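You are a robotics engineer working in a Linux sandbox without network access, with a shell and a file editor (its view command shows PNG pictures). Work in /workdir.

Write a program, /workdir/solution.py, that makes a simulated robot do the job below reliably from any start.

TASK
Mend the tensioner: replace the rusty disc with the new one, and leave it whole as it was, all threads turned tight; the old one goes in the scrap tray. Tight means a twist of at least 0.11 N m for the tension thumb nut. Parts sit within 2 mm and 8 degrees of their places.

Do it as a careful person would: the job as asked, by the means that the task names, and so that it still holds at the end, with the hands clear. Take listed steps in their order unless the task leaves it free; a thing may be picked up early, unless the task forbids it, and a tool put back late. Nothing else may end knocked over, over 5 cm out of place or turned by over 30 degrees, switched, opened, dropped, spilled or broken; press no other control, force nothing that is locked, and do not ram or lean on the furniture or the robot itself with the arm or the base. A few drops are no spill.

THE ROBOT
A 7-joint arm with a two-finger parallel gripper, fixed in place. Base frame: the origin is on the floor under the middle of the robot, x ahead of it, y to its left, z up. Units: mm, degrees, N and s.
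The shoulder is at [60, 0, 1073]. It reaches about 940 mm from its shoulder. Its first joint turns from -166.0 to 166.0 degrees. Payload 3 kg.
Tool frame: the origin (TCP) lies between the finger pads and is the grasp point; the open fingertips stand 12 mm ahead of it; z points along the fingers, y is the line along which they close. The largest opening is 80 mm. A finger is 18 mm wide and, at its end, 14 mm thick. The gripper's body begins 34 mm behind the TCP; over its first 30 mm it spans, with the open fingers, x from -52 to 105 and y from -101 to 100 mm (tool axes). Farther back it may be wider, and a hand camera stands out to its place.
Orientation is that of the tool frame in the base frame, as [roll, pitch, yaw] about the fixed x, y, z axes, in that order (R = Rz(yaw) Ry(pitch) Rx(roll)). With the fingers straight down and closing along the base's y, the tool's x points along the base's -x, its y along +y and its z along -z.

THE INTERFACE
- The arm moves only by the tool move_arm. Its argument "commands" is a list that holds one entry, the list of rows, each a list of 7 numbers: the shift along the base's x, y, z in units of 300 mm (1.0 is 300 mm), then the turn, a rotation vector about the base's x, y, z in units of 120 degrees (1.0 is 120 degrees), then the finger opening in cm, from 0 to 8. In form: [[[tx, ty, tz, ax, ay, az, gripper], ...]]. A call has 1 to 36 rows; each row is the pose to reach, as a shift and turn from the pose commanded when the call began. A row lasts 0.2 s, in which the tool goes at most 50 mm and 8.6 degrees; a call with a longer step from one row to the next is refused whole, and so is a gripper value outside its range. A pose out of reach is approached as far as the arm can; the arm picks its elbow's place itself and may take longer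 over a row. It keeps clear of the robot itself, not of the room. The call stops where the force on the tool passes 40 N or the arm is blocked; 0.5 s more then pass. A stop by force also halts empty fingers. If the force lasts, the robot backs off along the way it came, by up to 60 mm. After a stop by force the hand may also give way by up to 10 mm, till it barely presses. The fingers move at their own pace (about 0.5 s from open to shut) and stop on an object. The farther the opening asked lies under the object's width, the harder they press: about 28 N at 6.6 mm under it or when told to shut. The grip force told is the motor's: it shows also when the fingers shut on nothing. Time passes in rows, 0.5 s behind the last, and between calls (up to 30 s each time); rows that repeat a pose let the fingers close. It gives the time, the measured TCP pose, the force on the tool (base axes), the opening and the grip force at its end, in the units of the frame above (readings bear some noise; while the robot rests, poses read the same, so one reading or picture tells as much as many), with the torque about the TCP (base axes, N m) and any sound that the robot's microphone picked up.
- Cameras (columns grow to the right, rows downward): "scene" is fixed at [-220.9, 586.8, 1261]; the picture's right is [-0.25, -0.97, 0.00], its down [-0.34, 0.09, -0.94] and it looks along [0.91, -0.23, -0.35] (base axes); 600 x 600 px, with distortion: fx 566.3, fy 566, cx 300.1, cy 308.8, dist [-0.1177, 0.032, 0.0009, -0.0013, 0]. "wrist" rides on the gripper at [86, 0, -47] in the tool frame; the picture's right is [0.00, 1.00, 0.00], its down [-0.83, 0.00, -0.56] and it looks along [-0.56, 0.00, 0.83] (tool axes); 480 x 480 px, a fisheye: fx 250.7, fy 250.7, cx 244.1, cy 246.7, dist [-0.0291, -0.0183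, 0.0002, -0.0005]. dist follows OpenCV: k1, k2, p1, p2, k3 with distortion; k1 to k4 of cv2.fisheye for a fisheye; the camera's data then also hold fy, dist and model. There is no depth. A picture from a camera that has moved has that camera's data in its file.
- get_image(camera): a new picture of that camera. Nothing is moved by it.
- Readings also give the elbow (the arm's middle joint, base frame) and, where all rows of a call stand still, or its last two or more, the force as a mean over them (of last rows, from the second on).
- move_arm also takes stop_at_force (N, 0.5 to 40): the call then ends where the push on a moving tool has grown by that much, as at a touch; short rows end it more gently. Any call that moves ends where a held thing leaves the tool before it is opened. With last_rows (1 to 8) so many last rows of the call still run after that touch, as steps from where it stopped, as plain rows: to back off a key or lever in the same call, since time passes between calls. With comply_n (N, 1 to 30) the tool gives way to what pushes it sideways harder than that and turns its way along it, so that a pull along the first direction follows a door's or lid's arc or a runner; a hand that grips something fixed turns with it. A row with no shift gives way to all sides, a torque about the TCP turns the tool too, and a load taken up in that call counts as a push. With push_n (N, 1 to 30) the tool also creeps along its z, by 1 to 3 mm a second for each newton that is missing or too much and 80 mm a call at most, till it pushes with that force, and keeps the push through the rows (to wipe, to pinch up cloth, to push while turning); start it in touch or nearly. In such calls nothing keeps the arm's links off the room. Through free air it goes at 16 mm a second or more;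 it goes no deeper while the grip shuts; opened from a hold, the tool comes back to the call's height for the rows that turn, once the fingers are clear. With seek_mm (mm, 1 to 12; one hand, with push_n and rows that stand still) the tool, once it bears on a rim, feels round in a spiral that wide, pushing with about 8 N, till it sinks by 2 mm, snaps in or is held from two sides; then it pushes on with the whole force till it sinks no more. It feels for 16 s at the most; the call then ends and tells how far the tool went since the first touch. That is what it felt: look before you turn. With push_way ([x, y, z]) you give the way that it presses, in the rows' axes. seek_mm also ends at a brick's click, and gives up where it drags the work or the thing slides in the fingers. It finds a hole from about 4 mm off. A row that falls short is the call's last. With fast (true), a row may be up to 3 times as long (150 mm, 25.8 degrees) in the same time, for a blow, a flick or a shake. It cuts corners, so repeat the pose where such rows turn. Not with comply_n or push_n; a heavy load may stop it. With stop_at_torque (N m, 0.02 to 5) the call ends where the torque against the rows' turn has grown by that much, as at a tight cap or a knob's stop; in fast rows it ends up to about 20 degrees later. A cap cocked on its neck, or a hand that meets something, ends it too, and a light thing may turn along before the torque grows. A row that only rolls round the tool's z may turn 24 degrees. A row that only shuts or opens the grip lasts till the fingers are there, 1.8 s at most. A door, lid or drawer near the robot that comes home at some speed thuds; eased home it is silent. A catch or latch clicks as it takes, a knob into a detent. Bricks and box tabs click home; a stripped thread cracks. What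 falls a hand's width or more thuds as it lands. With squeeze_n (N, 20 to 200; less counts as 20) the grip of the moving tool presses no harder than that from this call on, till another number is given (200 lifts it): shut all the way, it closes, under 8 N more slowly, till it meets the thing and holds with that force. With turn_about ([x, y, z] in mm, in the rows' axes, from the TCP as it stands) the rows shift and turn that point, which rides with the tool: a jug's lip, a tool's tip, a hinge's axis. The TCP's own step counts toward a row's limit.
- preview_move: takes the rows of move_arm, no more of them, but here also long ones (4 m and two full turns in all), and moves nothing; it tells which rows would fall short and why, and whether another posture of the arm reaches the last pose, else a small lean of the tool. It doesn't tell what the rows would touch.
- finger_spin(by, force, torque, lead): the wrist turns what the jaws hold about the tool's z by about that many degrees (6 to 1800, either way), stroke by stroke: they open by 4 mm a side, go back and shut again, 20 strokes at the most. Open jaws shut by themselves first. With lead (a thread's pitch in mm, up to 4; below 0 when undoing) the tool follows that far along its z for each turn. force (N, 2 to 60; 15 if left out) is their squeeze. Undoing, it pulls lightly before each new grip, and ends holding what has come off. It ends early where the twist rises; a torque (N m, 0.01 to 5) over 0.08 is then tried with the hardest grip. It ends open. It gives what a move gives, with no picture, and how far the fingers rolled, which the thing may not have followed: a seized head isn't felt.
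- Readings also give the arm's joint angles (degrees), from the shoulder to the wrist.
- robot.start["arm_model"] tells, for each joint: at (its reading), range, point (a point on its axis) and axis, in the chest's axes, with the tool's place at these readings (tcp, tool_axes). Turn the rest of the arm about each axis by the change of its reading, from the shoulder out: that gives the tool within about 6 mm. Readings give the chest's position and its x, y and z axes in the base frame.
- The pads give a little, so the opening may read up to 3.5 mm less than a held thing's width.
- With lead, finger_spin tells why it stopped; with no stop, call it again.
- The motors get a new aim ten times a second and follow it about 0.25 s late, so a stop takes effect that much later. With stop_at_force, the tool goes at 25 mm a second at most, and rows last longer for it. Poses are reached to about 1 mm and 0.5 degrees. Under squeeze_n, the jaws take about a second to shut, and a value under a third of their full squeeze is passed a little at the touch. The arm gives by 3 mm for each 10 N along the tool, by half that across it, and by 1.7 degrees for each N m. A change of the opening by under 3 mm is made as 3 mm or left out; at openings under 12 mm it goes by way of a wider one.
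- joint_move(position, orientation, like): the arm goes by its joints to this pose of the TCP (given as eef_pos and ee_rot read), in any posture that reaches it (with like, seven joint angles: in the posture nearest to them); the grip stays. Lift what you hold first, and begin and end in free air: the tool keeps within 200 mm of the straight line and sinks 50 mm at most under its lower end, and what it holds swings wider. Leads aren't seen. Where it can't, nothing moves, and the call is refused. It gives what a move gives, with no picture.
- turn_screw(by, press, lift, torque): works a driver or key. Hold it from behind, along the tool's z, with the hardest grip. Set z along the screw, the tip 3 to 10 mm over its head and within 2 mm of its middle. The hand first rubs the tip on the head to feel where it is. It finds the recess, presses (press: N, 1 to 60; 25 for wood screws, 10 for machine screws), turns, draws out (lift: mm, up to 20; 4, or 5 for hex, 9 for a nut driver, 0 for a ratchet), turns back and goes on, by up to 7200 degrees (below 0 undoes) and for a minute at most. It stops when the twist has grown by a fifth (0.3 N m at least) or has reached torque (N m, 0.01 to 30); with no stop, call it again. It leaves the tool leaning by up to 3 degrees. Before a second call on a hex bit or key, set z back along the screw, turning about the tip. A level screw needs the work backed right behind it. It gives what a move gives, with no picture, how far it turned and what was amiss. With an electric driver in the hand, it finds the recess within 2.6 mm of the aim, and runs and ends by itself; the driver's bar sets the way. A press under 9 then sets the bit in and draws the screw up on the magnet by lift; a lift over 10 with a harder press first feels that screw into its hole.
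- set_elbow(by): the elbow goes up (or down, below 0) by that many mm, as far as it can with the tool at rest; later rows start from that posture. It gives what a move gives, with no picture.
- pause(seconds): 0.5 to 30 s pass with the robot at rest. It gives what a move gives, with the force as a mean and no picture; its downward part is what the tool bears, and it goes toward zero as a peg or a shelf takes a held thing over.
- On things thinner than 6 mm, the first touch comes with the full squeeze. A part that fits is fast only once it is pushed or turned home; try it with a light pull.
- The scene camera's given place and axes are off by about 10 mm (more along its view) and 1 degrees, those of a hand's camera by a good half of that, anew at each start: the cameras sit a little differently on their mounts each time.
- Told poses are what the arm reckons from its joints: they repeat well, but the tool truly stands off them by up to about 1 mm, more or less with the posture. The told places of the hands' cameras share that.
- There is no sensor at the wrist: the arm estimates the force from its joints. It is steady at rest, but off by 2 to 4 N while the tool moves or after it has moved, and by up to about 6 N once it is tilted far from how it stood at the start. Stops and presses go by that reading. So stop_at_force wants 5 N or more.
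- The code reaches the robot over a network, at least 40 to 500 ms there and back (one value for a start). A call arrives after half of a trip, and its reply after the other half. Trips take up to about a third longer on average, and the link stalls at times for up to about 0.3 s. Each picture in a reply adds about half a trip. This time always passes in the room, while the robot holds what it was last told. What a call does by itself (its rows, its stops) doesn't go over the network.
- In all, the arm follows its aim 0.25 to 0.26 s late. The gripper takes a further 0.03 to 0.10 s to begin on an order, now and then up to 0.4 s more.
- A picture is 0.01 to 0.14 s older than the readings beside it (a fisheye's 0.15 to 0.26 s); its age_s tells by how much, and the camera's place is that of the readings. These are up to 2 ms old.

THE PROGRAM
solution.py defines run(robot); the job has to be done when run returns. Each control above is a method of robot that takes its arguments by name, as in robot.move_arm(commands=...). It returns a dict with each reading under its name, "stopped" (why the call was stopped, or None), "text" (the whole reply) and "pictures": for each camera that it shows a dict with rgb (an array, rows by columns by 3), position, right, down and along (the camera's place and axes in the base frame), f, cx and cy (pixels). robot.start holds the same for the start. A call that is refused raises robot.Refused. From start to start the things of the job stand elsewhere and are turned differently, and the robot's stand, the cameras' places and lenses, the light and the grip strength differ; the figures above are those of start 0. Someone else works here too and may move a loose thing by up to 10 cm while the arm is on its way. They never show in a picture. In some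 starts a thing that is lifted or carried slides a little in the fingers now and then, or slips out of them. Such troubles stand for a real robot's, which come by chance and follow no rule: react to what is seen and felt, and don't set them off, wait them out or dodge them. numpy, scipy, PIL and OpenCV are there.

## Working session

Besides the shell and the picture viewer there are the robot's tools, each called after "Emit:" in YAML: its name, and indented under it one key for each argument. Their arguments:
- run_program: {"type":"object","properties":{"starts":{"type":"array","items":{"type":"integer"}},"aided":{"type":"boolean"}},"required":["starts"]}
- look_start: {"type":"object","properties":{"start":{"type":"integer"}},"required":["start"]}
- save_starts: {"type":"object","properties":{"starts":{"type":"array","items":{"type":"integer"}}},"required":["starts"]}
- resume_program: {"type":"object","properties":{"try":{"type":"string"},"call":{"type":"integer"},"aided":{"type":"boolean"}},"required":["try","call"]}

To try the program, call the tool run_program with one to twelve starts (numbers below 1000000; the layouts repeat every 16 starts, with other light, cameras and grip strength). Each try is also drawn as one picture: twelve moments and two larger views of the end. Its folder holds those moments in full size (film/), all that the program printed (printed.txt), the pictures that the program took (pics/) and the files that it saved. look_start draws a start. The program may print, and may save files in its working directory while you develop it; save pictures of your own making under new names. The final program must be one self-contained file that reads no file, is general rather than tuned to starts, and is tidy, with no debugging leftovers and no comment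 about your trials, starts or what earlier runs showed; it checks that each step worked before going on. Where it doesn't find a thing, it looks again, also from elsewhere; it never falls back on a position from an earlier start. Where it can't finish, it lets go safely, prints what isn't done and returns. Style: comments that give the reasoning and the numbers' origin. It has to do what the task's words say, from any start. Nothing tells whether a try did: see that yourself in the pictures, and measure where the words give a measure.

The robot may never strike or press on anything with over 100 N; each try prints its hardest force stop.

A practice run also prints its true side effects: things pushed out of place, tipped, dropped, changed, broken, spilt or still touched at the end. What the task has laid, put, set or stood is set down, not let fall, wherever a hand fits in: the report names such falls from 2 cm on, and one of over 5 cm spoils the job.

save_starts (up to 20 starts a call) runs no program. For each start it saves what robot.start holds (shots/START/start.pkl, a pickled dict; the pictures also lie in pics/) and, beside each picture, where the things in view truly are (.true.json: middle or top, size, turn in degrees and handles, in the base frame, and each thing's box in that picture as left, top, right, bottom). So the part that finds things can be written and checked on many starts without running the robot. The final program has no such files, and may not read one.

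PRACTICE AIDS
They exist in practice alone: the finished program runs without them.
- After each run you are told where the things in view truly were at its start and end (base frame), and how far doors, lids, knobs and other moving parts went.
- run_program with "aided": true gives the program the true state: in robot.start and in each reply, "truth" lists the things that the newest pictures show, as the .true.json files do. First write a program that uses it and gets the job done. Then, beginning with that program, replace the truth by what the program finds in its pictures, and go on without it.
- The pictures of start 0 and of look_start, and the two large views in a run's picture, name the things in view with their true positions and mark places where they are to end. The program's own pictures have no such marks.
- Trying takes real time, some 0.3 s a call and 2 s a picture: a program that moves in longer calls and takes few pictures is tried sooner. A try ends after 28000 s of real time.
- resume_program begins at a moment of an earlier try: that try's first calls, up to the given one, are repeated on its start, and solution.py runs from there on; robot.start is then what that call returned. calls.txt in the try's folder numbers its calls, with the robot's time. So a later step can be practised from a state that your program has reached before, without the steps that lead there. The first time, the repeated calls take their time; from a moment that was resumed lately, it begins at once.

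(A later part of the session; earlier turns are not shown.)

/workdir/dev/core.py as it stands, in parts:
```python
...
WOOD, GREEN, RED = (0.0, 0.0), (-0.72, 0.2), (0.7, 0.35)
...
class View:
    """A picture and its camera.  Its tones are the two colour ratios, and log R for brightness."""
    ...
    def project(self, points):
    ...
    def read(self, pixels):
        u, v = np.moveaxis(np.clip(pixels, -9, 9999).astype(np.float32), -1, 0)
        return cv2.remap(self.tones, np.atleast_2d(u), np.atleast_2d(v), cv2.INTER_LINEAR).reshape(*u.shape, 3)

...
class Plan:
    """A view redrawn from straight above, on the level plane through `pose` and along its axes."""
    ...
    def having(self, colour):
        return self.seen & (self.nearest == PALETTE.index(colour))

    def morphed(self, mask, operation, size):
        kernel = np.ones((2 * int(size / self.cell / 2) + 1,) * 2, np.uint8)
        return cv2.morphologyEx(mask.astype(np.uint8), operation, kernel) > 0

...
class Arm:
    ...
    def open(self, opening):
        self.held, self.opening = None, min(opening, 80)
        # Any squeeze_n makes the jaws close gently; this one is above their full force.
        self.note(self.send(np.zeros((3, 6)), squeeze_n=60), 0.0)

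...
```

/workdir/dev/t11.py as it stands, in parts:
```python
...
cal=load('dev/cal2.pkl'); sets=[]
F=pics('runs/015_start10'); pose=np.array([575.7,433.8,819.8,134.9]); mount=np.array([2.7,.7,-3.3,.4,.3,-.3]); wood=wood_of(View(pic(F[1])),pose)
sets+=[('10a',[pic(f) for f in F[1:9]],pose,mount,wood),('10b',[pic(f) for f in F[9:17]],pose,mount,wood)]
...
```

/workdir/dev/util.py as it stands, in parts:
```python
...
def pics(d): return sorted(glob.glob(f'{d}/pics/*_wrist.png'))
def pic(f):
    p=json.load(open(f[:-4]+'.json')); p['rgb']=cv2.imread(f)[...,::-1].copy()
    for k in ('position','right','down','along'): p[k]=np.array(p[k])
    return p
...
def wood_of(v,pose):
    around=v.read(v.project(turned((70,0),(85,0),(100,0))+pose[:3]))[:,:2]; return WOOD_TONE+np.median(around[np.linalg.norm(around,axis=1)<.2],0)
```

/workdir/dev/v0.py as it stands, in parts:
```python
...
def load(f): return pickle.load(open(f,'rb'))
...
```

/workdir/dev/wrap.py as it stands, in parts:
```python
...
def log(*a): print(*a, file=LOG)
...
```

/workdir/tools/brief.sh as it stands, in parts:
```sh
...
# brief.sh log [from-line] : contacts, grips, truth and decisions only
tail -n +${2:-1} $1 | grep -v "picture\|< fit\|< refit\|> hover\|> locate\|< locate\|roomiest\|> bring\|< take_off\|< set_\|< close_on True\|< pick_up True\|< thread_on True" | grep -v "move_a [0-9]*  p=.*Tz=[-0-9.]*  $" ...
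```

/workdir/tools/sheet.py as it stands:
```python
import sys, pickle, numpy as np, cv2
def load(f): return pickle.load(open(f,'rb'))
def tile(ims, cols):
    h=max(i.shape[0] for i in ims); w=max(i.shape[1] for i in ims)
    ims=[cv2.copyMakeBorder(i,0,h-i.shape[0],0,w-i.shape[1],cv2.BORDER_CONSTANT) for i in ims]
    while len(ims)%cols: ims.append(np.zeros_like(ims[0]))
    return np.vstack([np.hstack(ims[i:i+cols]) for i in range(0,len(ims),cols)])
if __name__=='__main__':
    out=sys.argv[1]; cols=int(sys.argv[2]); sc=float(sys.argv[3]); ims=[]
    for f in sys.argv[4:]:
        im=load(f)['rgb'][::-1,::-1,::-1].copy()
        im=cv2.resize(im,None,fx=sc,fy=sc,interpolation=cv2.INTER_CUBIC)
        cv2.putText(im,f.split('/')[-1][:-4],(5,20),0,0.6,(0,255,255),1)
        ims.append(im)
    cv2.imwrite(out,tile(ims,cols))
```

View /workdir/view/a.png

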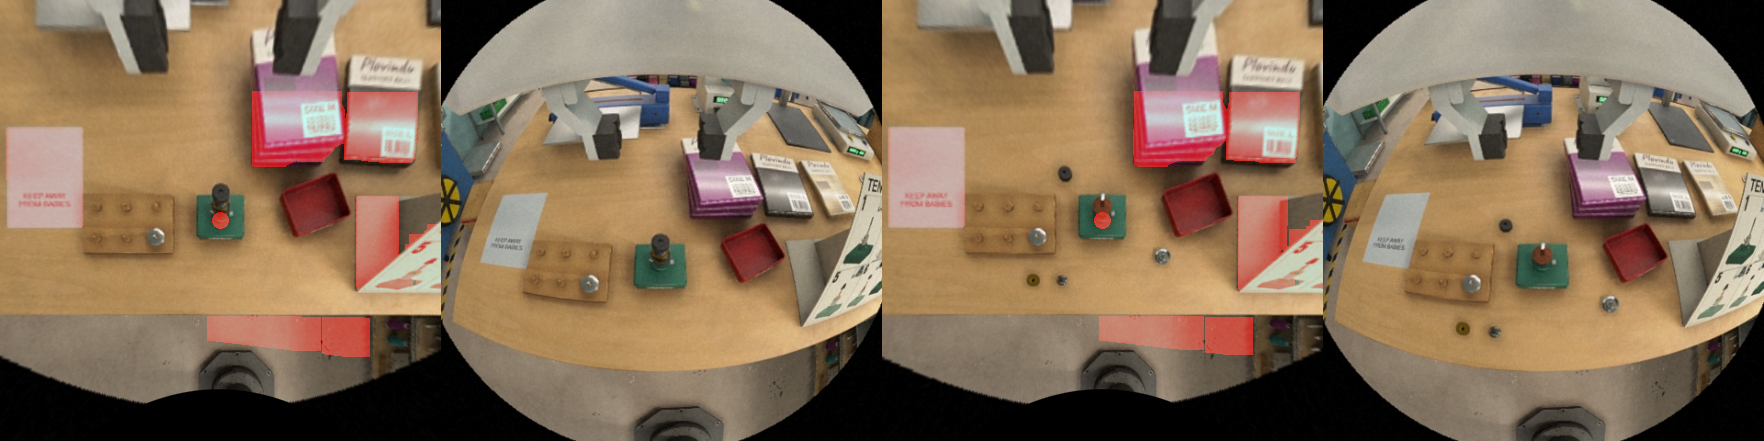

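```bash
cd /workdir; for s in 5 7 16 17 18 19 25 27 28 31; do echo "== $s"; grep -n "False\|> survey\|push_n\|TEXT\|twist_borne [-0-9]\|touch_nut [0-9]" runs/017_start$s/log.txt | grep -v "> twist\|thread and is still" | sed -e "s/ r=\[[^]]*\]//; s/^\([0-9]*\): */\1 /" | cut -c1-125 | tr '\n' '|' | cut -c1-1100; echo; done
```

```text
== 5
72 < touch_nut 931.10|75 > survey|293 > survey|561 < twist_borne 0.26|576 < touch_nut 930.90|

== 7
71 < touch_nut 930.90|74 > survey|293 > survey|338 > survey|365 > survey|614 < twist_borne 0.39|629 < touch_nut 931.00|

== 16
71 < touch_nut 931.70|74 > survey|76 TEXT out of reach, approached as far as the arm can: row 4 (row 4: the arm is stretched; short by 18.0 mm and 0.0 degrees)|94 TEXT out of reach, approached as far as the arm can: row 5 (row 5: the arm is stretched; short by 7.0 mm and 0.0 degrees)|310 > survey|312 TEXT out of reach, approached as far as the arm can: row 4 (row 4: the arm is stretched; short by 21.0 mm and 0.0 degrees|603 < twist_borne 0.15|610 < twist_borne 0.29|625 < touch_nut 931.60|

== 17
71 < touch_nut 931.60|74 > survey|76 TEXT out of reach, approached as far as the arm can: row 4 (row 4: the arm is stretched; short by 6.0 mm and 0.0 degrees)|94 TEXT out of reach, approached as far as the arm can: row 6 (row 6: the arm is stretched; short by 34.0 mm and 0.0 degrees)|275 < set_down False|276 > survey|316 > survey|318 TEXT out of reach, approached as far as the arm can: row 4 (row 4: the arm is stretched; short by 10.0 mm and 0.0 degrees|579 < twist_borne 0.13|584 < twist_borne 0.18|599 < touch_nut 931.50|

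== 18
71 < touch_nut 931.10|74 > survey|292 > survey|557 < twist_borne 0.26|572 < touch_nut 931.60|

== 19
71 < touch_nut 931.40|74 > survey|294 > survey|386 TEXT heard: thud|421 TEXT stops so far: 1, the hardest at 40 N|423 TEXT stops so far: 1, the hardest at 40 N|425 TEXT stops so far: 1, the hardest at 40 N|427 TEXT stops so far: 1, the hardest at 40 N|430 TEXT stops so far: 1, the hardest at 40 N|435 TEXT stops so far: 1, the hardest at 40 N|437 TEXT stops so far: 1, the hardest at 40 N|439 TEXT stops so far: 1, the hardest at 40 N|440 TEXT stops so far: 1, the hardest at 40 N|445 TEXT stops so far: 1, the hardest at 40 N|447 TEXT stops so far: 1, the hardest at 40 N|449 TEXT stops so far: 1, the hardest at 40 N|451 TEXT stops so far: 1, the hardest at 40 N|453 TEXT stops so far: 2, the hardest at 40 N|455 TEXT stops so far: 2, the hardest at 40 N|460 TEXT stops so far: 2, the hardest at 40 N|462 TEXT stops so far: 2, the hardest at 40 N|467 TEXT stops so far: 2, the hardest at 40 N|469 TEXT stops so far: 2, the hardest at 40 N|470 TEXT stops so far: 2, the hardest at 40 N|475 TEXT stops so far: 2, the hardest at 40 N|476 TEXT stops so far: 2, the hardest at 40 N|483 TEXT stops so fa

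== 25
71 < touch_nut 931.30|74 > survey|294 > survey|337 > survey|599 < twist_borne 0.22|613 < touch_nut 931.40|

== 27
71 < touch_nut 929.90|74 > survey|292 > survey|568 < twist_borne 0.16|583 < touch_nut 929.70|

== 28
71 < touch_nut 931.10|74 > survey|76 TEXT out of reach, approached as far as the arm can: row 4 (row 4: the arm is stretched; short by 6.0 mm and 0.0 degrees)|94 TEXT out of reach, approached as far as the arm can: row 6 (row 6: the arm is stretched; short by 33.0 mm and 0.0 degrees)|306 > survey|308 TEXT out of reach, approached as far as the arm can: row 5 (row 5: the arm is stretched; short by 21.0 mm and 0.0 degrees|562 < twist_borne 0.14|567 < twist_borne 0.22|582 < touch_nut 931.40|

== 31
71 < touch_nut 931.20|74 > survey|293 > survey|433 #220 t=538.8 move_a 3 {'push_n': 5, 'seek_mm': 4} p=[541.9, 541.5, 900.2] w=29.4 F=[-0.6, -0.4, 1.3] Tz=0.03  stopped in |434 TEXT the tool went since the first touch: [0.2, -0.3, -22.9]|568 < twist_borne 0.20|583 < touch_nut 931.00|
```

```bash
cd /workdir; grep -n "> bring" runs/017_start19/log.txt | tr '\n' ' '; echo; n=$(grep -n "> bring new" runs/017_start19/log.txt | cut -d: -f1); tail -n +$n runs/017_start19/log.txt | grep -v "< fit\|picture\|roomiest\|> locate\|< locate" | sed -e "s/{'stop_at_force': 7.0}/G/; s/{'squeeze_n': 60}/J/; s/ move_a / /" | cut -c1-190 | head -70
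```

```text
110:> bring thumb nut . 169:> bring spring . 209:> bring washer . 249:> bring good disc . 305:> bring rusty disc . 254.64 358:> bring new disc . 457:> bring good disc . 511:> bring washer . 563:> bring spring . 615:> bring thumb nut . 
> bring new disc .
> pick_up new disc
    #175 t=423.7 1  p=[690.6, 372.4, 890.9] r=[179.7, 0.1, -105.4] w=35.7 F=[-1.0, -2.2, 0.5] Tz=0.01  
    #176 t=425.1 3 J p=[690.6, 372.4, 890.9] r=[179.7, 0.1, -105.4] w=44.9 F=[-1.0, -2.1, 0.4] Tz=0.0  
> inspect new disc [428.1 528.3 840.4]
    #177 t=427.8 10  p=[542.2, 470.0, 960.1] r=[-179.8, 0.1, -105.4] w=44.9 F=[-0.1, -0.8, -2.4] Tz=0.01  
    #178 t=430.1 9  p=[542.3, 470.3, 960.3] r=[179.9, 0.2, -165.3] w=44.9 F=[-0.1, -0.2, 0.3] Tz=-0.03  
    #179 t=431.8 5  p=[427.8, 528.5, 960.7] r=[180.0, 0.2, -165.1] w=44.9 F=[-1.5, -1.4, 0.4] Tz=-0.08  
    #182 t=434.3 3  p=[427.6, 528.5, 905.2] r=[179.9, 0.1, -165.1] w=44.9 F=[-1.7, -0.3, 0.3] Tz=-0.02  
  < inspect [428.  528.3 840.4]
    #185 t=436.6 2  p=[427.7, 528.3, 874.4] r=[179.9, 0.1, -165.2] w=44.9 F=[1.1, -0.1, 0.2] Tz=-0.08  
    #186 t=438.6 7 G p=[427.8, 528.5, 849.6] r=[179.9, 0.1, -165.2] w=44.9 F=[-2.0, 1.9, -0.4] Tz=-0.05  
    #187 t=440.0 3 J p=[428.6, 528.3, 849.2] r=[179.9, 0.1, -165.2] w=30.3 F=[-1.2, 2.7, -0.4] Tz=0.02  
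  < close_on True
    #188 t=441.4 4  p=[428.0, 528.0, 864.0] r=[179.9, 0.1, -165.2] w=30.3 F=[0.6, -0.2, -0.8] Tz=-0.05  
  < pick_up True
> thread_on new disc
> hover_over_post
    #189 t=443.7 9  p=[524.4, 479.4, 960.3] r=[-179.8, -0.2, -165.1] w=23.5 F=[-0.1, -0.1, 0.1] Tz=-0.15  stopped in row 8: the held thing left the tool; the commanded pose is now the measur
      TEXT heard: thud
> pick_up new disc
    #190 t=444.5 1  p=[524.3, 479.5, 960.3] r=[-179.8, -0.2, -165.1] w=23.5 F=[-0.1, -0.6, 0.2] Tz=-0.13  
    #191 t=445.9 3 J p=[524.4, 479.3, 960.3] r=[179.9, -0.1, -165.1] w=44.5 F=[-0.6, 0.5, -1.6] Tz=-0.06  
    #192 t=447.9 7  p=[523.7, 479.3, 1154.7] r=[179.9, -0.1, -165.1] w=44.5 F=[-0.3, -1.6, -0.3] Tz=-0.11  
    #193 t=449.5 5  p=[481.3, 436.9, 1155.5] r=[179.9, 0.2, -135.1] w=44.5 F=[-0.7, 2.2, 0.1] Tz=-0.03  
    #196 t=453.8 10  p=[542.1, 470.0, 960.4] r=[179.9, 0.1, -135.3] w=44.5 F=[-0.6, 0.8, -1.2] Tz=-0.08  
> inspect new disc [484.4 496.2 828.4]
    #197 t=454.8 2  p=[542.2, 470.0, 960.8] r=[179.9, 0.2, -135.3] w=44.5 F=[-0.7, 0.8, -1.2] Tz=-0.07  
    #198 t=456.9 7  p=[541.3, 469.9, 1155.4] r=[-179.8, -0.1, -135.3] w=44.5 F=[-0.2, 1.0, -0.5] Tz=-0.06  
    #199 t=458.9 7  p=[376.0, 544.3, 1154.9] r=[-179.8, -0.1, -135.3] w=44.5 F=[1.0, -1.3, 0.1] Tz=0.07  
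    #202 t=464.1 14  p=[542.6, 469.9, 959.8] r=[-179.8, -0.2, -135.3] w=44.5 F=[-2.0, 1.0, 0.1] Tz=0.02  
> inspect new disc [482.8 498.8 828.4]
    #203 t=466.9 11  p=[542.4, 470.1, 960.4] r=[179.8, 0.1, 149.5] w=44.5 F=[-0.7, 0.7, 0.1] Tz=-0.02  
    #204 t=468.1 3  p=[483.2, 499.0, 960.7] r=[179.7, 0.1, 149.7] w=44.5 F=[-3.7, 0.8, 1.1] Tz=-0.03  
    #207 t=470.9 4  p=[484.5, 498.8, 887.4] r=[179.9, 0.0, 149.7] w=44.5 F=[-0.1, 0.2, 0.5] Tz=-0.03  
  < inspect [485.2 498.3 820.4]
    #210 t=473.3 2  p=[484.9, 497.9, 858.5] r=[-179.6, -0.1, 149.7] w=44.5 F=[-2.8, -0.1, 0.7] Tz=-0.15  stopped in row 2: the force on the tool passed its limit at 40 N (the readings are fr
      TEXT stops so far: 1, the hardest at 40 N
    #211 t=474.3 2  p=[485.1, 497.8, 854.2] r=[179.7, 0.2, 149.7] w=44.5 F=[0.5, -0.6, 0.1] Tz=-0.07  
      TEXT stops so far: 1, the hardest at 40 N
    #212 t=476.1 6 G p=[485.3, 498.0, 833.2] r=[179.7, 0.2, 149.7] w=44.5 F=[-2.7, 0.4, 0.9] Tz=-0.14  
      TEXT stops so far: 1, the hardest at 40 N
    #213 t=477.5 3 J p=[485.2, 498.0, 833.1] r=[179.7, 0.2, 149.7] w=30.9 F=[-2.7, 0.3, 1.0] Tz=-0.17  
      TEXT stops so far: 1, the hardest at 40 N
  < close_on True
    #214 t=478.9 4  p=[485.0, 498.1, 847.6] r=[179.7, 0.2, 149.7] w=30.9 F=[0.3, -0.1, -1.7] Tz=0.03  
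      TEXT stops so far: 1, the hardest at 40 N
  < pick_up True
> thread_on new disc
> hover_over_post
    #215 t=481.1 8  p=[542.2, 470.4, 960.5] r=[179.9, 0.0, 149.7] w=30.9 F=[-2.1, 1.1, -1.3] Tz=-0.1  
      TEXT stops so far: 1, the hardest at 40 N
    #216 t=483.9 11  p=[542.6, 470.1, 960.1] r=[-179.9, -0.1, -135.5] w=30.3 F=[-0.2, 0.7, -0.5] Tz=-0.12  
      TEXT stops so far: 1, the hardest at 40 N
    #217 t=484.9 2  p=[542.6, 470.2, 960.2] r=[180.0, -0.1, -135.1] w=30.3 F=[0.1, 0.3, -1.4] Tz=-0.05  
      TEXT stops so far: 1, the hardest at 40 N
      TEXT stops so far: 1, the hardest at 40 N
  < refit [542.5 470.  820.4 134.9]
    #220 t=489.0 11  p=[542.2, 470.0, 960.3] r=[179.8, 0.0, 149.8] w=30.3 F=[-1.1, -0.3, 0.8] Tz=-0.06  
      TEXT stops so far: 1, the hardest at 40 N
    #221 t=490.0 2  p=[542.4, 470.1, 960.3] r=[180.0, -0.1, 149.9] w=30.3 F=[-1.2, -0.9, 0.4] Tz=0.01  
      TEXT stops so far: 1, the hardest at 40 N
    #222 t=491.0 2  p=[542.4, 470.0, 947.3] r=[180.0, -0.1, 149.9] w=30.3 F=[-0.7, 0.6, 1.0] Tz=-0.06  
      TEXT stops so far: 1, the hardest at 40 N
    #223 t=498.0 32 G p=[542.6, 469.9, 895.3] r=[180.0, -0.1, 149.9] w=29.9 F=[-0.5, -1.5, 3.9] Tz=-0.02  
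      TEXT stops so far: 1, the hardest at 40 N
    #224 t=498.9 3 J p=[542.7, 469.7, 893.4] r=[180.0, -0.1, 149.9] w=41.8 F=[-0.6, -0.5, 0.4] Tz=-0.14  stopped in row 1: the force on the tool passed its limit at 40 N (the readings are fr
      TEXT stops so far: 2, the hardest at 40 N
    #225 t=500.9 7  p=[542.6, 469.4, 960.3] r=[180.0, -0.1, 149.9] w=41.8 F=[-0.3, -1.5, 0.6] Tz=-0.11  
      TEXT stops so far: 2, the hardest at 40 N
```

```bash
cd /workdir; f() { sed -n "$2p" runs/017_start$1/log.txt | grep -v "picture\|roomiest\|> locate\|< locate" | sed -e "s/{'stop_at_force': 7.0}/G/; s/{'squeeze_n': 60}/J/; s/ move_a / /; s/ \[0. 0. 0. 0. 0. 0.\]//; s/ r=\[[^,]*,[^,]*,/ r=[/" | cut -c1-150; echo; }; f 7 326,372; f 17 266,277; f 25 326,345
```

```text
  < fit ([584.1 468.  819.9 109. ] 0.53)
  < fit ([584.1 468.  819.9 109. ] 0.54)
  < fit ([587.6 482.8 819.9 198.4] 0.42)
  < fit ([575.  464.2 819.9 199.1] 0.25)
  < fit ([584.3 467.9 819.9 109. ] 0.54)
  < fit ([584.3 467.9 819.9 109. ] 0.54)
  < fit ([587.6 482.8 819.9 198.6] 0.40)
  < fit ([576.3 460.5 819.9 199. ] 0.57)
  < refit [576.3 460.5 819.9 199. ]
    #164 t=485.8 7  p=[505.1, 576.3, 960.1] r=[ -45.0] w=30.8 F=[1.5, -1.2, 1.2] Tz=-0.26  
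    #165 t=489.4 13  p=[505.5, 576.0, 959.7] r=[ -134.8] w=30.8 F=[1.3, -0.7, 0.9] Tz=-0.15  
    #166 t=490.8 2  p=[505.4, 575.9, 959.4] r=[ -135.2] w=30.8 F=[1.4, -0.2, 1.2] Tz=-0.11  
> survey
    #167 t=493.2 7  p=[505.4, 575.7, 1155.5] r=[ -135.2] w=30.8 F=[1.8, 0.8, 0.4] Tz=-0.19  
    #168 t=494.7 3  p=[463.3, 533.3, 1154.9] r=[ -135.2] w=30.8 F=[1.6, -1.4, 1.4] Tz=0.09  
  < fit ([505.1 575.5 819.9 135.1] 0.96)
  < refit [505.1 575.5 819.9 135.1]
  < fit ([584.4 469.  819.9 109.3] 0.96)
  < refit [584.4 469.  819.9 109.3]
    #171 t=500.3 10  p=[504.9, 575.7, 959.2] r=[ -135.2] w=30.8 F=[0.8, 0.3, 1.6] Tz=-0.13  
  < survey .
  < tray_spot ([583.8 464.6 823.9] 269.93)
    #172 t=502.9 7  p=[505.6, 576.0, 960.0] r=[ -90.4] w=30.8 F=[2.5, 1.1, 1.1] Tz=-0.12  
    #173 t=505.2 7  p=[583.8, 464.6, 944.8] r=[ -90.3] w=30.8 F=[0.8, 0.9, 0.8] Tz=-0.1  
  < fit ([583.6 468.3 819.9 109.1] 0.57)
  < fit ([583.7 468.4 819.9 109. ] 0.60)
  < fit ([583.6 468.4 819.9 109. ] 0.62)
  < fit ([578.4 455.9 819.9 198.9] 0.46)
  < fit ([589.6 466.9 819.9 198.7] 0.19)
  < fit ([583.5 468.3 819.9 109. ] 0.57)
  < fit ([583.6 468.3 819.9 109.1] 0.56)
  < fit ([578.5 455.8 819.9 199.1] 0.43)
  < fit ([595.1 464.6 819.9 198.9] 0.60)
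  < refit [595.1 464.6 819.9 198.9]
    #176 t=511.0 7  p=[505.0, 575.6, 959.4] r=[ -90.2] w=30.8 F=[-0.3, -0.3, -0.5] Tz=-0.09  
    #177 t=514.1 7  p=[504.8, 575.4, 960.2] r=[ -135.2] w=30.8 F=[1.0, 0.0, -0.4] Tz=-0.21  
    #178 t=515.5 2  p=[504.9, 575.3, 960.0] r=[ -135.1] w=30.8 F=[1.1, 0.0, -0.4] Tz=-0.21  
> survey
    #179 t=517.9 7  p=[504.9, 575.5, 1154.8] r=[ -135.1] w=30.8 F=[-1.1, -0.5, 1.4] Tz=-0.12  
    #180 t=519.4 3  p=[462.9, 532.9, 1154.2] r=[ -135.1] w=30.8 F=[1.1, 1.3, -0.3] Tz=-0.1  
  < fit ([505.2 575.5 819.9 135.3] 0.96)
  < refit [505.2 575.5 819.9 135.3]
  < fit ([584.7 468.5 819.9 108.8] 0.97)
  < refit [584.7 468.5 819.9 108.8]

  < take_off True
> set_aside good disc
  < free_spot [540.2 409.4 820.6]
    #131 t=408.1 9  p=[539.9, 409.5, 911.0] r=[ -134.9] w=29.4 F=[1.2, -2.5, 1.0] Tz=0.17  
> set_down good disc [540.2 409.4 820.6]
    #134 t=411.3 3  p=[539.9, 409.6, 861.3] r=[ -134.9] w=29.4 F=[1.7, -1.7, 0.1] Tz=-0.04  
    #135 t=413.1 4 G p=[540.0, 410.0, 847.6] r=[ -134.9] w=29.4 F=[1.0, -1.5, 0.4] Tz=0.02  stopped in row 4: the force on the tool changed by as much
    #136 t=415.0 5  p=[539.9, 409.1, 960.6] r=[ -134.9] w=29.4 F=[1.3, 0.6, -0.9] Tz=-0.06  
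  < set_down False
> survey
    #137 t=417.2 7  p=[539.8, 408.7, 1155.5] r=[ -134.9] w=29.4 F=[0.1, -0.8, 0.1] Tz=-0.02  

  < fit ([527.2 256.7 820.3 147.2] 0.53)
  < fit ([527.3 256.6 820.3 147.1] 0.44)
  < fit ([522.1 269.1 820.3 237.2] 0.36)
  < fit ([532.6 261.2 820.3 235.9] 0.21)
  < fit ([527.5 256.7 820.3 147.4] 0.44)
  < fit ([527.5 256.6 820.3 147.3] 0.44)
  < fit ([522.1 269.2 820.3 237.2] 0.36)
  < fit ([532.8 262.3 820.3 236.9] 0.42)
    #164 t=409.4 8  p=[504.8, 436.0, 960.5] r=[ 30.1] w=31.0 F=[-0.9, -0.3, -0.9] Tz=0.1  
    #165 t=414.8 24  p=[505.2, 435.4, 960.4] r=[ -134.5] w=31.0 F=[0.9, 0.0, -0.1] Tz=0.12  
    #166 t=415.7 2  p=[505.2, 435.4, 960.3] r=[ -134.9] w=31.0 F=[1.7, 0.4, -0.5] Tz=0.13  
> survey
    #167 t=417.7 7  p=[504.7, 435.6, 1155.1] r=[ -135.0] w=31.0 F=[0.1, 0.6, -0.1] Tz=0.31  
    #168 t=418.9 3  p=[463.0, 392.7, 1155.3] r=[ -135.0] w=31.0 F=[2.0, 0.1, 1.0] Tz=0.07  
  < fit ([505.1 435.2 820.3 135.1] 0.98)
  < refit [505.1 435.2 820.3 135.1]
  < fit ([528.4 256.2 820.3 147.2] 0.99)
  < refit [528.4 256.2 820.3 147.2]
    #171 t=422.9 10  p=[505.1, 435.4, 960.1] r=[ -135.0] w=30.4 F=[0.9, -1.1, -0.3] Tz=0.2  
```

```bash
cd /workdir; for s in 5 7 16 17 18 19 22 25 27 28 31; do echo "== $s: $(grep "T inhand" runs/017_start$s/log.txt | sed 's/ *T inhand//; s/  */ /g; s/\[ /[/' | tr '\n' ';' | cut -c1-620)"; done
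```

```text
== 5:  nut [0.4 0.1 -6.9 0. ]; nut [0. -0.2 -6.1 0. ]; spring [0.4 0.1 -3.8 0. ]; washer [0.3 0.4 -10.2 0. ]; disc [0.5 0.5 -10.5 0. ]; rusty [0.7 -0.7 -8.5 180. ]; new [-0.3 -0.1 -6.2 180. ]; disc [0.5 0.5 -10.3 0. ]; washer [-0.1 -0.4 -9.5 0. ]; spring [0.4 0.3 -4.3 1. ]; spring [0.3 0.7 -9.9 4. ]; spring [0.5 0.9 -10. 2. ]; nut [0. -0.3 -4.9 0. ]; nut [0.9 0.4 -6.8 0. ];
== 7:  nut [0.7 0.4 -6.6 0. ]; nut [-0.1 0.5 -5.5 0. ]; nut [0. 0.5 -7.5 0. ]; spring [0.7 1. -4. 1. ]; washer [0. 0.2 -9.9 0. ]; disc [0.3 0.3 -9.7 0. ]; rusty [0.8 0. -8.6 180. ]; new [-1. 0.3 -6.3 180. ]; disc [0. 0.5 -9.9 0. ]; washer [0.1 0.8 -9.7 0. ]; spring [0.1 0.3 -3.4 0. ]; nut [-0.4 -0.1 -4.7 0. ]; nut [0.8 0.3 -6.1 0. ];
== 16:  nut [-0.8 -0.8 -2.6 0. ]; nut [0. 0.4 -7.6 0. ]; nut [-0.5 -1.2 -7.7 0. ]; spring [0.1 0.6 -4.2 0. ]; washer [-0.5 -0.7 -10.9 0. ]; disc [-0.7 -0.1 -10.5 0. ]; rusty [-0.5 -0.1 -8.9 180. ]; new [-0.7 -0.7 -6.6 180. ]; disc [-0.3 -1. -10. 0. ]; washer [-0.9 -0.6 -10.9 1. ]; spring [-0.8 -0.9 -4. 1. ]; nut [0.3 -0.3 -5.6 0. ]; nut [-1. -0.8 -7.2 0. ]; nut [-1. -0.7 -7.2 0. ];
== 17:  nut [-0.4 -0.3 0.4 0. ]; nut [0.7 0.2 -6.9 0. ]; spring [0. -0.4 -5. 0. ]; washer [-0.3 -1. -10.3 0. ]; disc [0.3 -0.7 -11.4 0. ]; rusty [-0.1 -0.1 -8.7 180. ];
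== 18:  nut [0.6 -0.3 -6.7 0. ]; nut [1.4 -0.6 -6.5 0. ]; spring [1.1 -0.1 -3.9 0. ]; washer [1.4 0. -9.8 0. ]; disc [1.3 -0.2 -9.9 0. ]; rusty [1.2 -0.6 -9.2 180. ]; new [-0.1 -0.1 -6. 180. ]; disc [0.5 -0.6 -10. 0. ]; washer [0.6 -0.2 -9.8 0. ]; spring [1.2 -0.7 -3.7 0. ]; spring [0.5 -0.2 -5.5 0. ]; nut [0.5 -0.5 -4.7 0. ]; nut [0.9 -0.4 -6.9 0. ];
== 19:  nut [-0.9 -0.8 -6.9 0. ]; nut [0. 1.5 -6.3 0. ]; nut [1. -0.7 -5.8 0. ]; nut [-1.3 -0.2 -6.2 0. ]; spring [-0.9 -0.1 -4.5 0. ]; washer [-1. -0.3 -10.5 0. ]; disc [-1.1 -0.7 -9.7 0. ]; rusty [0.1 -0.3 -9.3 179. ];
== 22:  nut [0.4 0.1 -7. 0. ]; nut [0.3 -0.7 -6.7 0. ]; spring [0.7 0.3 -4.4 1. ]; washer [0.6 -0.5 -9.6 0. ]; disc [-0.2 -1. -9.8 0. ]; rusty [0.1 -0.7 -8.8 180. ]; new [-0.6 -0.7 -6.3 180. ]; disc [0.4 -0.7 -11. 0. ]; washer [0. 0.6 -9.6 0. ];
== 25:  nut [-0.1 -0.7 -6.6 0. ]; nut [0.7 0.4 -7.2 0. ]; nut [-0.3 -1.3 -7. 0. ]; spring [-0.1 -0.7 -3.7 0. ]; washer [0.9 -0.4 -10. 0. ]; disc [0.4 0. -10.8 0. ]; rusty [0.3 -0.5 -9.3 180. ]; new [-0.5 -0.3 -6.8 180. ]; disc [0.5 -0.8 -9.9 0. ]; washer [0.8 -0.4 -9.9 0. ]; spring [0.1 -0.6 -4.1 1. ]; spring [1.2 -0.9 -8.5 4. ]; spring [0.6 -0.1 -9.5 2. ]; nut [0.9 -1. -5. 0. ]; nut [0.9 -0.3 -7.1 0. ];
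== 27:  nut [-0.6 0.6 -5.4 0. ]; nut [0. 0.5 -6.4 0. ]; spring [0.1 0.7 -3.2 0. ]; washer [-0.7 -0.3 -8.7 0. ]; disc [-0.3 -0.1 -8.6 0. ]; rusty [0.3 1. -7.6 180. ]; new [-0.1 0.8 -4.7 180. ]; disc [0.1 0.5 -8.1 0. ]; washer [0. 0.1 -8.5 0. ]; spring [0.2 0.8 -2.9 0. ]; nut [0.1 0.5 -3.5 0. ]; nut [0.1 0.8 -5.4 0. ];
== 28:  nut [-0.6 -0.7 -0.5 0. ]; nut [-0.5 0.1 -6.3 0. ]; spring [-0.4 -0.3 -3.8 0. ]; washer [-0.6 -0.2 -10.2 0. ]; disc [-0.7 -0.4 -9.5 0. ]; rusty [-1.3 0.5 -8.3 180. ];
== 31:  nut [-0.4 -0.4 -6.4 0. ]; nut [-0.4 -0.2 -6. 0. ]; spring [0.2 0. -4. 0. ]; washer [-0.4 -0.6 -9.9 0. ]; disc [-0.1 0.1 -10. 0. ]; rusty [-1.2 -0.9 -9.3 180. ]; new [-1.1 -0.2 -6.1 180. ]; disc [-0.5 -0.7 -11.3 0. ]; washer [-0.2 -0.8 -10. 0. ]; spring [-0.4 -0.6 -3.9 0. ]; nut [-1.2 -1.4 -4.7 0. ]; nut [-0.3 0.1 -6.9 0. ];
```

```bash
cd /workdir; ls runs/017_start7/film | head -20; python3 - <<'E'
import cv2,glob,numpy as np
fs=sorted(glob.glob('shots/*/pics/*scene.png')); print(len(fs))
import json
ims=[]
import pickle
from scipy.spatial.transform import Rotation as R
for f in fs:
    s=pickle.load(open(f.split('/pics')[0]+'/start.pkl','rb')); p=s['pictures']['scene']
    A=np.array([p['right'],p['down'],p['along']]); t=np.array(s['eef_pos']); M=R.from_euler('xyz',s['ee_rot'],degrees=True).as_matrix()
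    q=A@(t-p['position']-M[:,2]*70); u=p['f']*q[:2]/q[2]+[p['cx'],p['cy']]
    print(f.split('/')[1],u.round(),round(q[2]),(M.T@(p['position']-t)).round())
E
```

```text
00_0s.png
01_24s.png
02_43s.png
03_71s.png
04_95s.png
05_277s.png
06_330s.png
07_409s.png
08_507s.png
09_633s.png
10_741s.png
11_941s.png
16
0 [530. 113.] 607 [561. 397. -88.]
1 [-30. 219.] 605 [-160. -594. -367.]
10 [68. 69.] 872 [-975.  227. -278.]
11 [229. 112.] 1394 [-1469.   -42.  -189.]
12 [88. 77.] 1104 [-785. -909.  -25.]
13 [378.  71.] 1065 [ -68. 1149.  -84.]
14 [209.  81.] 1091 [-1160.  -124.  -192.]
15 [217.  87.] 1401 [-1478.  -180.   -98.]
2 [379. 127.] 1005 [-124. 1053.  -58.]
3 [265.  65.] 1615 [-1560.  -437.  -609.]
4 [529. 139.] 761 [-404.  744. -213.]
5 [399. 143.] 918 [-312.  906. -242.]
6 [253. 143.] 1043 [-1085.    14.  -204.]
7 [213.  74.] 966 [-1013.   -12.  -353.]
8 [100. 128.] 1491 [ -852. -1329.  -263.]
9 [488. 139.] 807 [-272.  828. -170.]
```

```bash
cd /workdir; for s in 5 25 18; do grep -B3 -A1 "T inhand spring" runs/017_start$s/log.txt | tail -n +7 | grep -v "picture\|< fit" | sed -e "s/{'stop_at_force': 7.0}/G/; s/{'squeeze_n': 60}/J/; s/ move_a / /; s/ r=\[[^]]*\]//" | cut -c1-120; echo; done; python3 - <<'E'
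import cv2,glob,numpy as np,pickle
from scipy.spatial.transform import Rotation as R
ims=[]
for n in (13,4,14,0):
    s=pickle.load(open(f'shots/{n}/start.pkl','rb')); p=s['pictures']['scene']
    A=np.array([p['right'],p['down'],p['along']]); t=np.array(s['eef_pos']); M=R.from_euler('xyz',s['ee_rot'],degrees=True).as_matrix()
    K=np.array([[p['f'],0,p['cx']],[0,p['fy'],p['cy']],[0,0,1]])
    pr=lambda X:cv2.projectPoints(((t+X@M.T-p['position'])@A.T).astype(float),np.zeros(3),np.zeros(3),K,np.array(p['dist']))[0][:,0]
    c=pr(np.array([[0,0,-70.]]))[0]; d=(A@(t-p['position']))[2]; h=150*p['f']/d; k=400/2/h
    W=np.array([[k,0,200-k*c[0]],[0,k,200-k*c[1]]]); im=cv2.warpAffine(p['rgb'][...,::-1],W,(400,400),flags=cv2.INTER_CUBIC)
    if n in(13,4):
      for x in range(-80,121,20):
        for z in range(-140,21,20): cv2.circle(im,tuple((pr(np.array([[x,0,z]],float))[0]*k+W[:,2]).astype(int)),2 if x==0 or z==0 else 1,(0,255,255),-1)
    ims.append(im)
cv2.imwrite('view/a.png',np.hstack(ims))
E
```

```text
    #251 t=579.9 3  p=[358.5, 541.0, 854.1] w=34.1 F=[0.9, 1.8, 0.1] Tz=0.13  
    #252 t=581.8 6 G p=[358.6, 541.7, 833.3] w=34.1 F=[-0.3, 2.4, 0.9] Tz=0.13  
    #253 t=583.3 3 J p=[358.6, 541.7, 833.3] w=18.2 F=[-0.2, 2.3, 1.3] Tz=0.14  
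      T inhand spring [ 0.4  0.3 -4.3  1. ]
  < close_on True
--
> thread_on spring
> hover_over_post
    #255 t=587.9 12  p=[540.7, 540.3, 959.9] w=16.6 F=[-0.2, 3.5, -0.4] Tz=0.07  
      T inhand spring [ 0.3  0.7 -9.9  4. ]
--
    #258 t=590.6 2  p=[540.4, 540.6, 960.2] w=16.6 F=[-0.2, 3.7, -0.4] Tz=0.06  
    #259 t=591.7 2  p=[540.5, 540.9, 947.5] w=16.6 F=[0.0, 2.3, -0.1] Tz=0.1  
    #260 t=597.0 23 G p=[540.5, 541.1, 917.0] w=16.4 F=[0.5, 2.7, 1.0] Tz=0.19  stopped in row 23: the force on the tool
      T inhand spring [  0.5   0.9 -10.    2. ]
    #261 t=598.5 3 J p=[540.5, 541.0, 916.9] w=28.6 F=[0.7, 2.9, 0.3] Tz=0.19  

    #262 t=553.9 3  p=[397.7, 405.9, 853.8] w=34.2 F=[0.6, -1.5, -1.0] Tz=0.21  
    #263 t=555.7 6 G p=[397.9, 405.6, 833.1] w=34.2 F=[0.0, -0.9, -0.4] Tz=0.12  
    #264 t=557.0 3 J p=[397.9, 405.6, 833.1] w=18.6 F=[-0.1, -1.0, -0.4] Tz=0.11  
      T inhand spring [ 0.1 -0.6 -4.1  1. ]
  < close_on True
--
> thread_on spring
> hover_over_post
    #266 t=561.0 10  p=[504.8, 434.9, 960.5] w=17.0 F=[0.5, -0.4, 1.5] Tz=0.24  
      T inhand spring [ 1.2 -0.9 -8.5  4. ]
--
    #269 t=563.1 2  p=[504.7, 434.9, 960.4] w=17.0 F=[0.5, -0.5, 1.4] Tz=0.25  
    #270 t=564.1 2  p=[504.8, 435.0, 947.0] w=17.0 F=[-0.4, -0.8, -0.4] Tz=0.08  
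    #271 t=569.0 23 G p=[505.4, 435.1, 916.5] w=16.6 F=[1.1, -1.1, 2.1] Tz=0.25  stopped in row 22: the force on the too
      T inhand spring [ 0.6 -0.1 -9.5  2. ]
    #272 t=570.4 3 J p=[505.4, 435.1, 916.6] w=28.8 F=[1.1, -1.0, 1.4] Tz=0.26  

    #248 t=585.6 3  p=[455.5, 619.9, 854.5] w=34.1 F=[0.5, 1.2, 1.1] Tz=-0.04  
    #249 t=587.6 6 G p=[455.8, 619.8, 832.6] w=34.1 F=[1.3, 0.5, 2.0] Tz=0.0  
    #250 t=589.6 3 J p=[455.8, 619.7, 832.7] w=18.5 F=[1.2, 0.6, 1.9] Tz=0.0  
      T inhand spring [ 1.2 -0.7 -3.7  0. ]
  < close_on True
--
  < refit [433.9 506.2 820.1 135.1]
    #255 t=596.9 2  p=[434.4, 506.1, 960.3] w=18.5 F=[1.4, 1.2, 1.5] Tz=-0.12  
    #256 t=598.1 2  p=[434.5, 506.2, 946.5] w=18.5 F=[1.1, 0.8, 1.2] Tz=-0.07  
      T inhand spring [ 0.5 -0.2 -5.5  0. ]
    #257 t=603.5 23 G p=[434.0, 506.4, 911.9] w=18.5 F=[0.1, 1.8, 1.7] Tz=-0.1  stopped in row 23: the force on the tool
```

View /workdir/view/a.png

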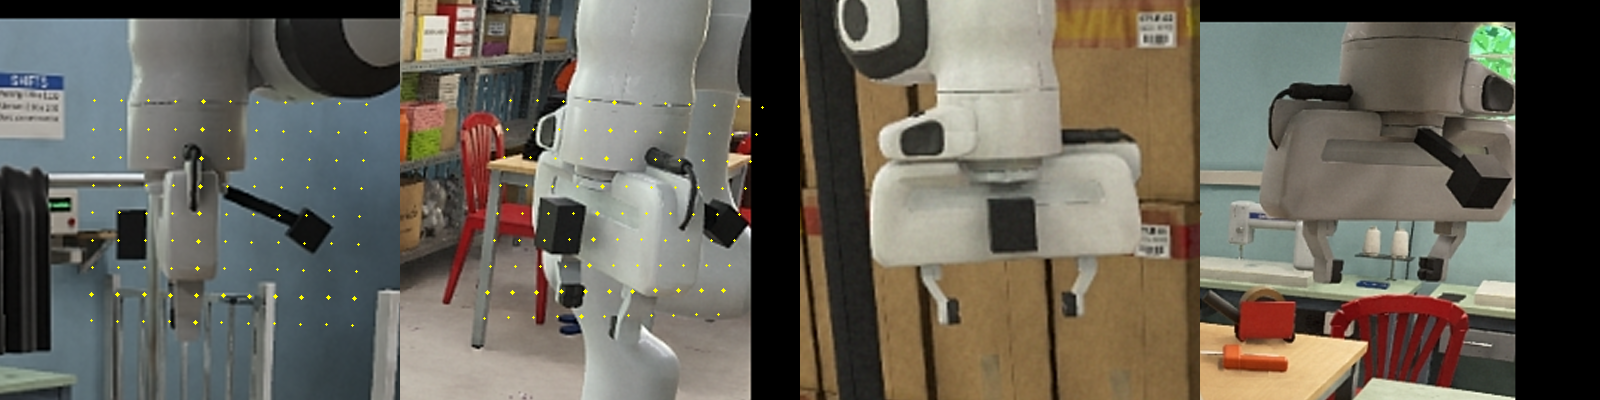

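```bash
cd /workdir
cat >> dev/util.py <<'E'
def calib(d):
    L=open(d+'/log.txt').read()
    m=[l for l in L.split('\n') if '< fit' in l and '0. 0. 0. 0. 0. 0.' not in l][-1]
    a=re.findall(r'\[([^\]]*)\]',m); pose=np.array(a[0].split(),float); mount=np.array(a[1].split(),float)
    v=View(pic(pics(d)[1])); return pose,mount,wood_of(v,pose)
def numbers(d,after,k=6):
    L=open(d+'/log.txt').read().split('\n'); out=[]
    for i,l in enumerate(L):
        if l.startswith(after):
            q=[int(x.split()[-1]) for x in L[i:i+k] if ' picture ' in x]; out+=q[:1]
    return out
E
cat > dev/t16.py <<'E'
from util import *
ims=[]
for d in sorted(glob.glob('runs/017*'))+['runs/015_start10','runs/015_start14']:
    if d.endswith('24'): continue
    pose,mount,w=calib(d); v=View(pic(pics(d)[numbers(d,'> survey',8)[1]]),w,mount); pl=Plan(v,pose)
    im=cv2.remap(v.camera['rgb'],*np.moveaxis(v.project(pl.points).astype(np.float32),-1,0),cv2.INTER_LINEAR)[...,::-1].copy()
    for thr,col in ((9,(0,0,255)),(0.1,(0,255,0))):
        m=pl.having(WOOD)&(np.linalg.norm(pl.tones,axis=-1)<thr)
        if thr<1: m=pl.morphed(m,cv2.MORPH_OPEN,20)
        _,lab,st,_=cv2.connectedComponentsWithStats(m.astype(np.uint8)); wood=(lab==1+st[1:,4].argmax()).astype(np.uint8)
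        cv2.polylines(im,[cv2.convexHull(cv2.findNonZero(wood))],True,col,1)
    if np.cos(np.radians(pose[3]+45))<0: im=im[::-1,::-1]
    im=im[::-1][70:380].copy(); cv2.putText(im,d[14:],(5,20),0,.6,(0,255,255),1); ims.append(im)
cv2.imwrite('view/a.png',tile(ims,4))
E
export OMP_NUM_THREADS=1 OPENBLAS_NUM_THREADS=1; python3 dev/t16.py
```

```text
(no output)
```

View /workdir/view/a.png

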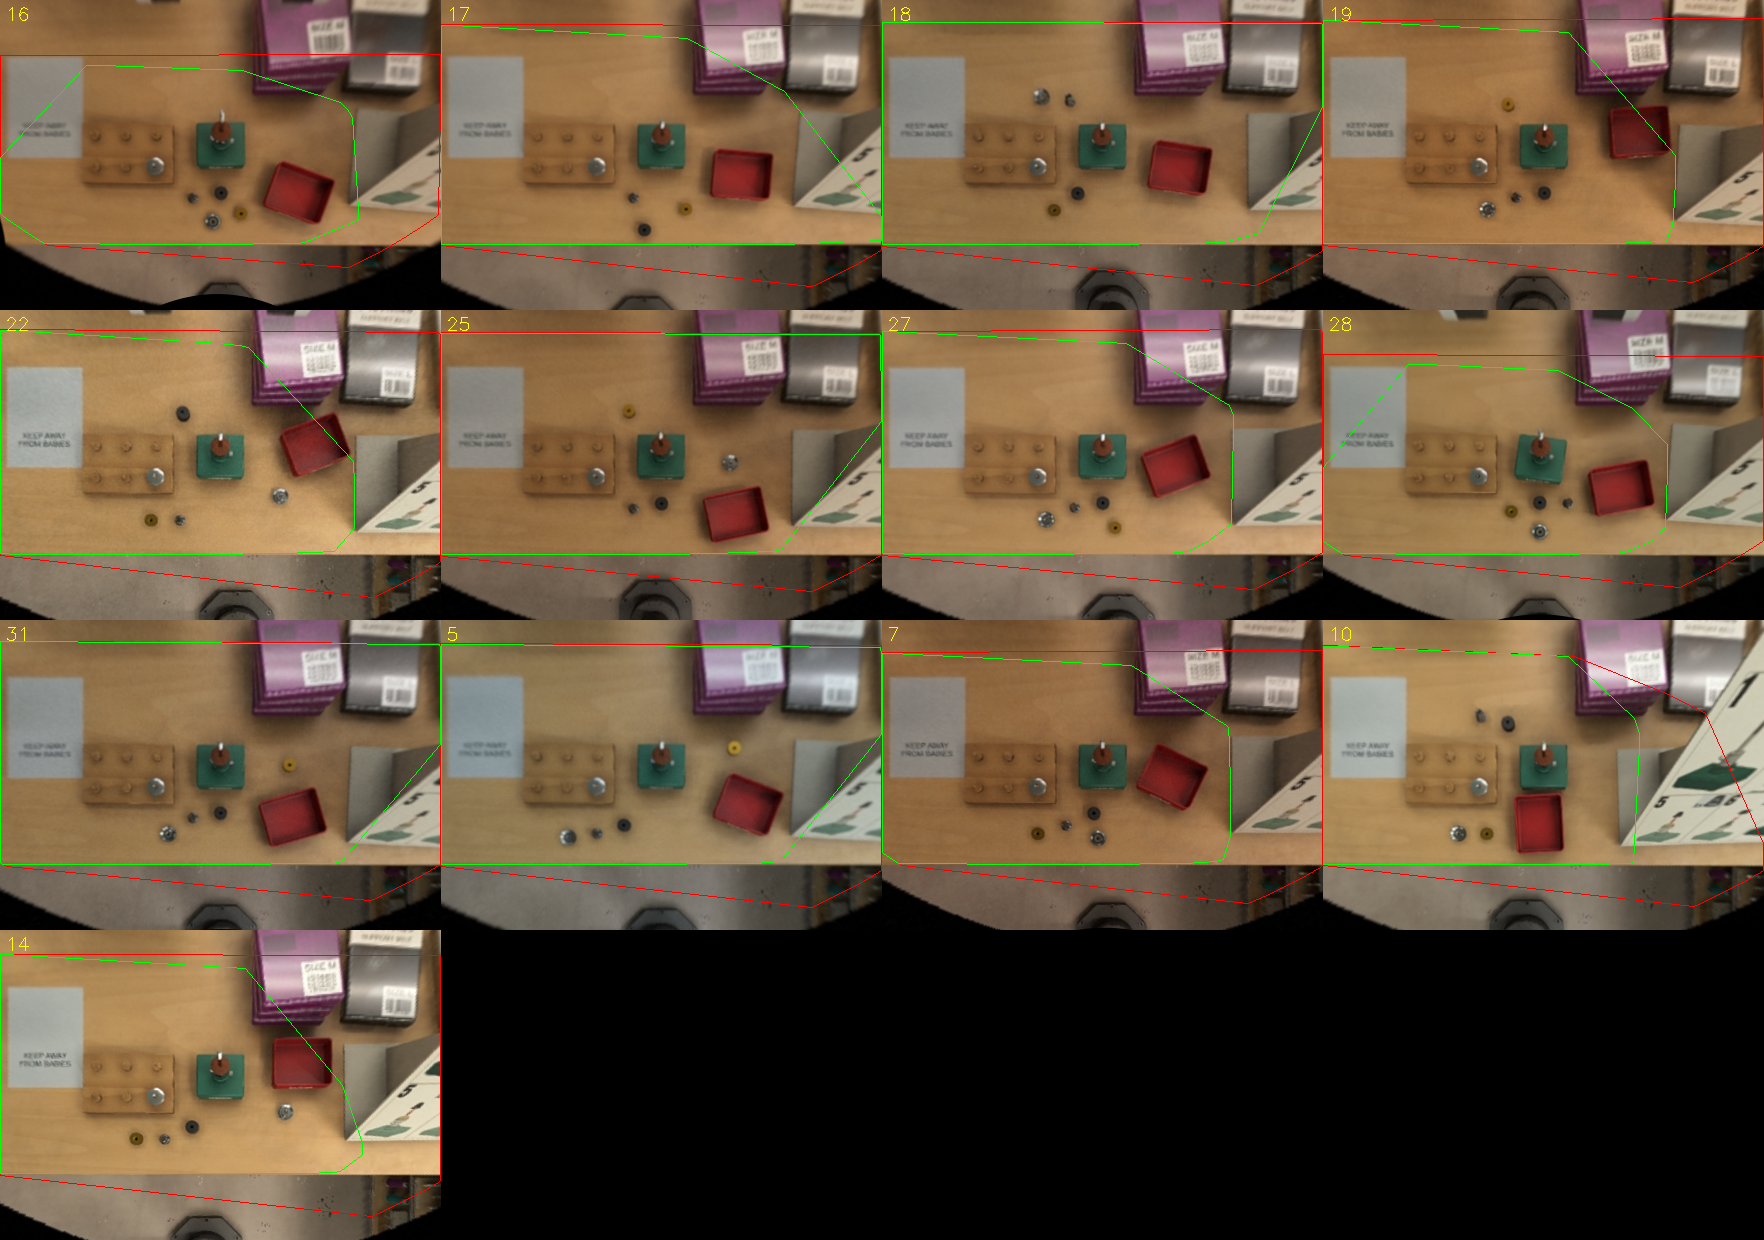

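```bash
cd /workdir; grep -n -B4 "T block" runs/017_start28/log.txt | tail -n +6 | grep -v "< fit\|picture" | sed -e "s/{'stop_at_force': 7.0}/G/; s/{'squeeze_n': 60}/J/; s/ move_a / /" | cut -c1-200 | head -24; echo; grep -n "finger" runs/017_start28/log.txt | cut -c1-210; echo; grep -n "T nut\|free_spot" runs/017_start17/log.txt | head; grep -h "T block" runs/017_start*/log.txt | awk '{print $(NF-2)}' | sort | uniq -c
```

```text
--
105-      T washer [568. 576. 895.] yaw -53.0 tilt 0
106-      T spring [568. 576. 907.] yaw -53.0 tilt 0
107-      T nut [568. 576. 923.] yaw -56.0 tilt 0
108-      T rusty [568. 576. 884.] yaw -53.0 tilt 180
109:      T block [568. 576. 874.] yaw -53.0 tilt 0

138:    #60 t=142.0 finger  {'by': -720, 'lead': np.float64(-1.0), 'force': 20} p=[568.1, 576.4, 925.9] r=[179.4, 0.2, 44.7] w=40.7 F=[-1.4, 1.6, 0.3] Tz=0.09 -720.0 
141:    #62 t=202.2 finger  {'by': -720, 'lead': np.float64(-1.0), 'force': 20} p=[568.2, 576.9, 933.1] r=[179.3, -0.1, 44.7] w=39.2 F=[-1.4, 0.7, 0.8] Tz=0.08 -720.0 
144:    #64 t=263.4 finger  {'by': -720, 'lead': np.float64(-1.0), 'force': 20} p=[568.5, 576.7, 935.5] r=[179.9, 0.1, 45.2] w=38.9 F=[-0.4, 1.1, 0.0] Tz=0.04 -720.0 
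147:    #66 t=281.5 finger  {'by': -720, 'lead': np.float64(-1.0), 'force': 20} p=[568.5, 575.9, 940.3] r=[179.7, 0.1, 75.4] w=24.8 F=[-1.5, 0.9, 0.5] Tz=-0.22 -210.0 it has come off its thread and is still hel
550:    #291 t=669.3 finger  {'by': 720, 'lead': np.float64(1.0), 'force': 20, 'torque': 0.2} p=[568.1, 576.6, 932.9] r=[179.8, -0.5, -135.2] w=38.5 F=[-0.3, 1.8, 0.1] Tz=-0.08 720.0 
552:    #293 t=719.5 finger  {'by': 720, 'lead': np.float64(1.0), 'force': 20, 'torque': 0.2} p=[568.1, 576.5, 933.5] r=[-179.7, 0.6, -135.8] w=38.5 F=[0.0, 0.2, 0.4] Tz=-0.08 720.0 
554:    #295 t=770.2 finger  {'by': 720, 'lead': np.float64(1.0), 'force': 20, 'torque': 0.2} p=[568.0, 576.5, 929.3] r=[179.7, 0.7, -136.1] w=38.5 F=[-0.1, 1.6, 0.3] Tz=-0.15 720.0 
556:    #297 t=783.6 finger  {'by': 720, 'lead': np.float64(1.0), 'force': 20, 'torque': 0.2} p=[568.9, 577.0, 928.9] r=[-180.0, 0.0, -153.0] w=38.5 F=[-1.3, 0.9, 0.4] Tz=-0.13 2.0 the twist at the wrist rose t

5:      T nut [647. 506. 923.] yaw -45.0 tilt 0
129:      T nut [647. 506. 925.] yaw -45.0 tilt 0
132:      T nut [647. 506. 927.] yaw -45.0 tilt 0
135:      T nut [647. 506. 929.] yaw -45.0 tilt 0
143:  < free_spot [585.2 443.7 820.6]
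153:      T nut [585. 443. 827.] yaw -45.0 tilt 0
185:  < free_spot [539.7 477.3 820.6]
195:      T nut [570. 438. 827.] yaw -46.0 tilt 0
201:      T nut [511. 416. 827.] yaw -47.0 tilt 0
227:  < free_spot [596.9 387.2 820.6]
     12 -45.0
      1 -53.0
```

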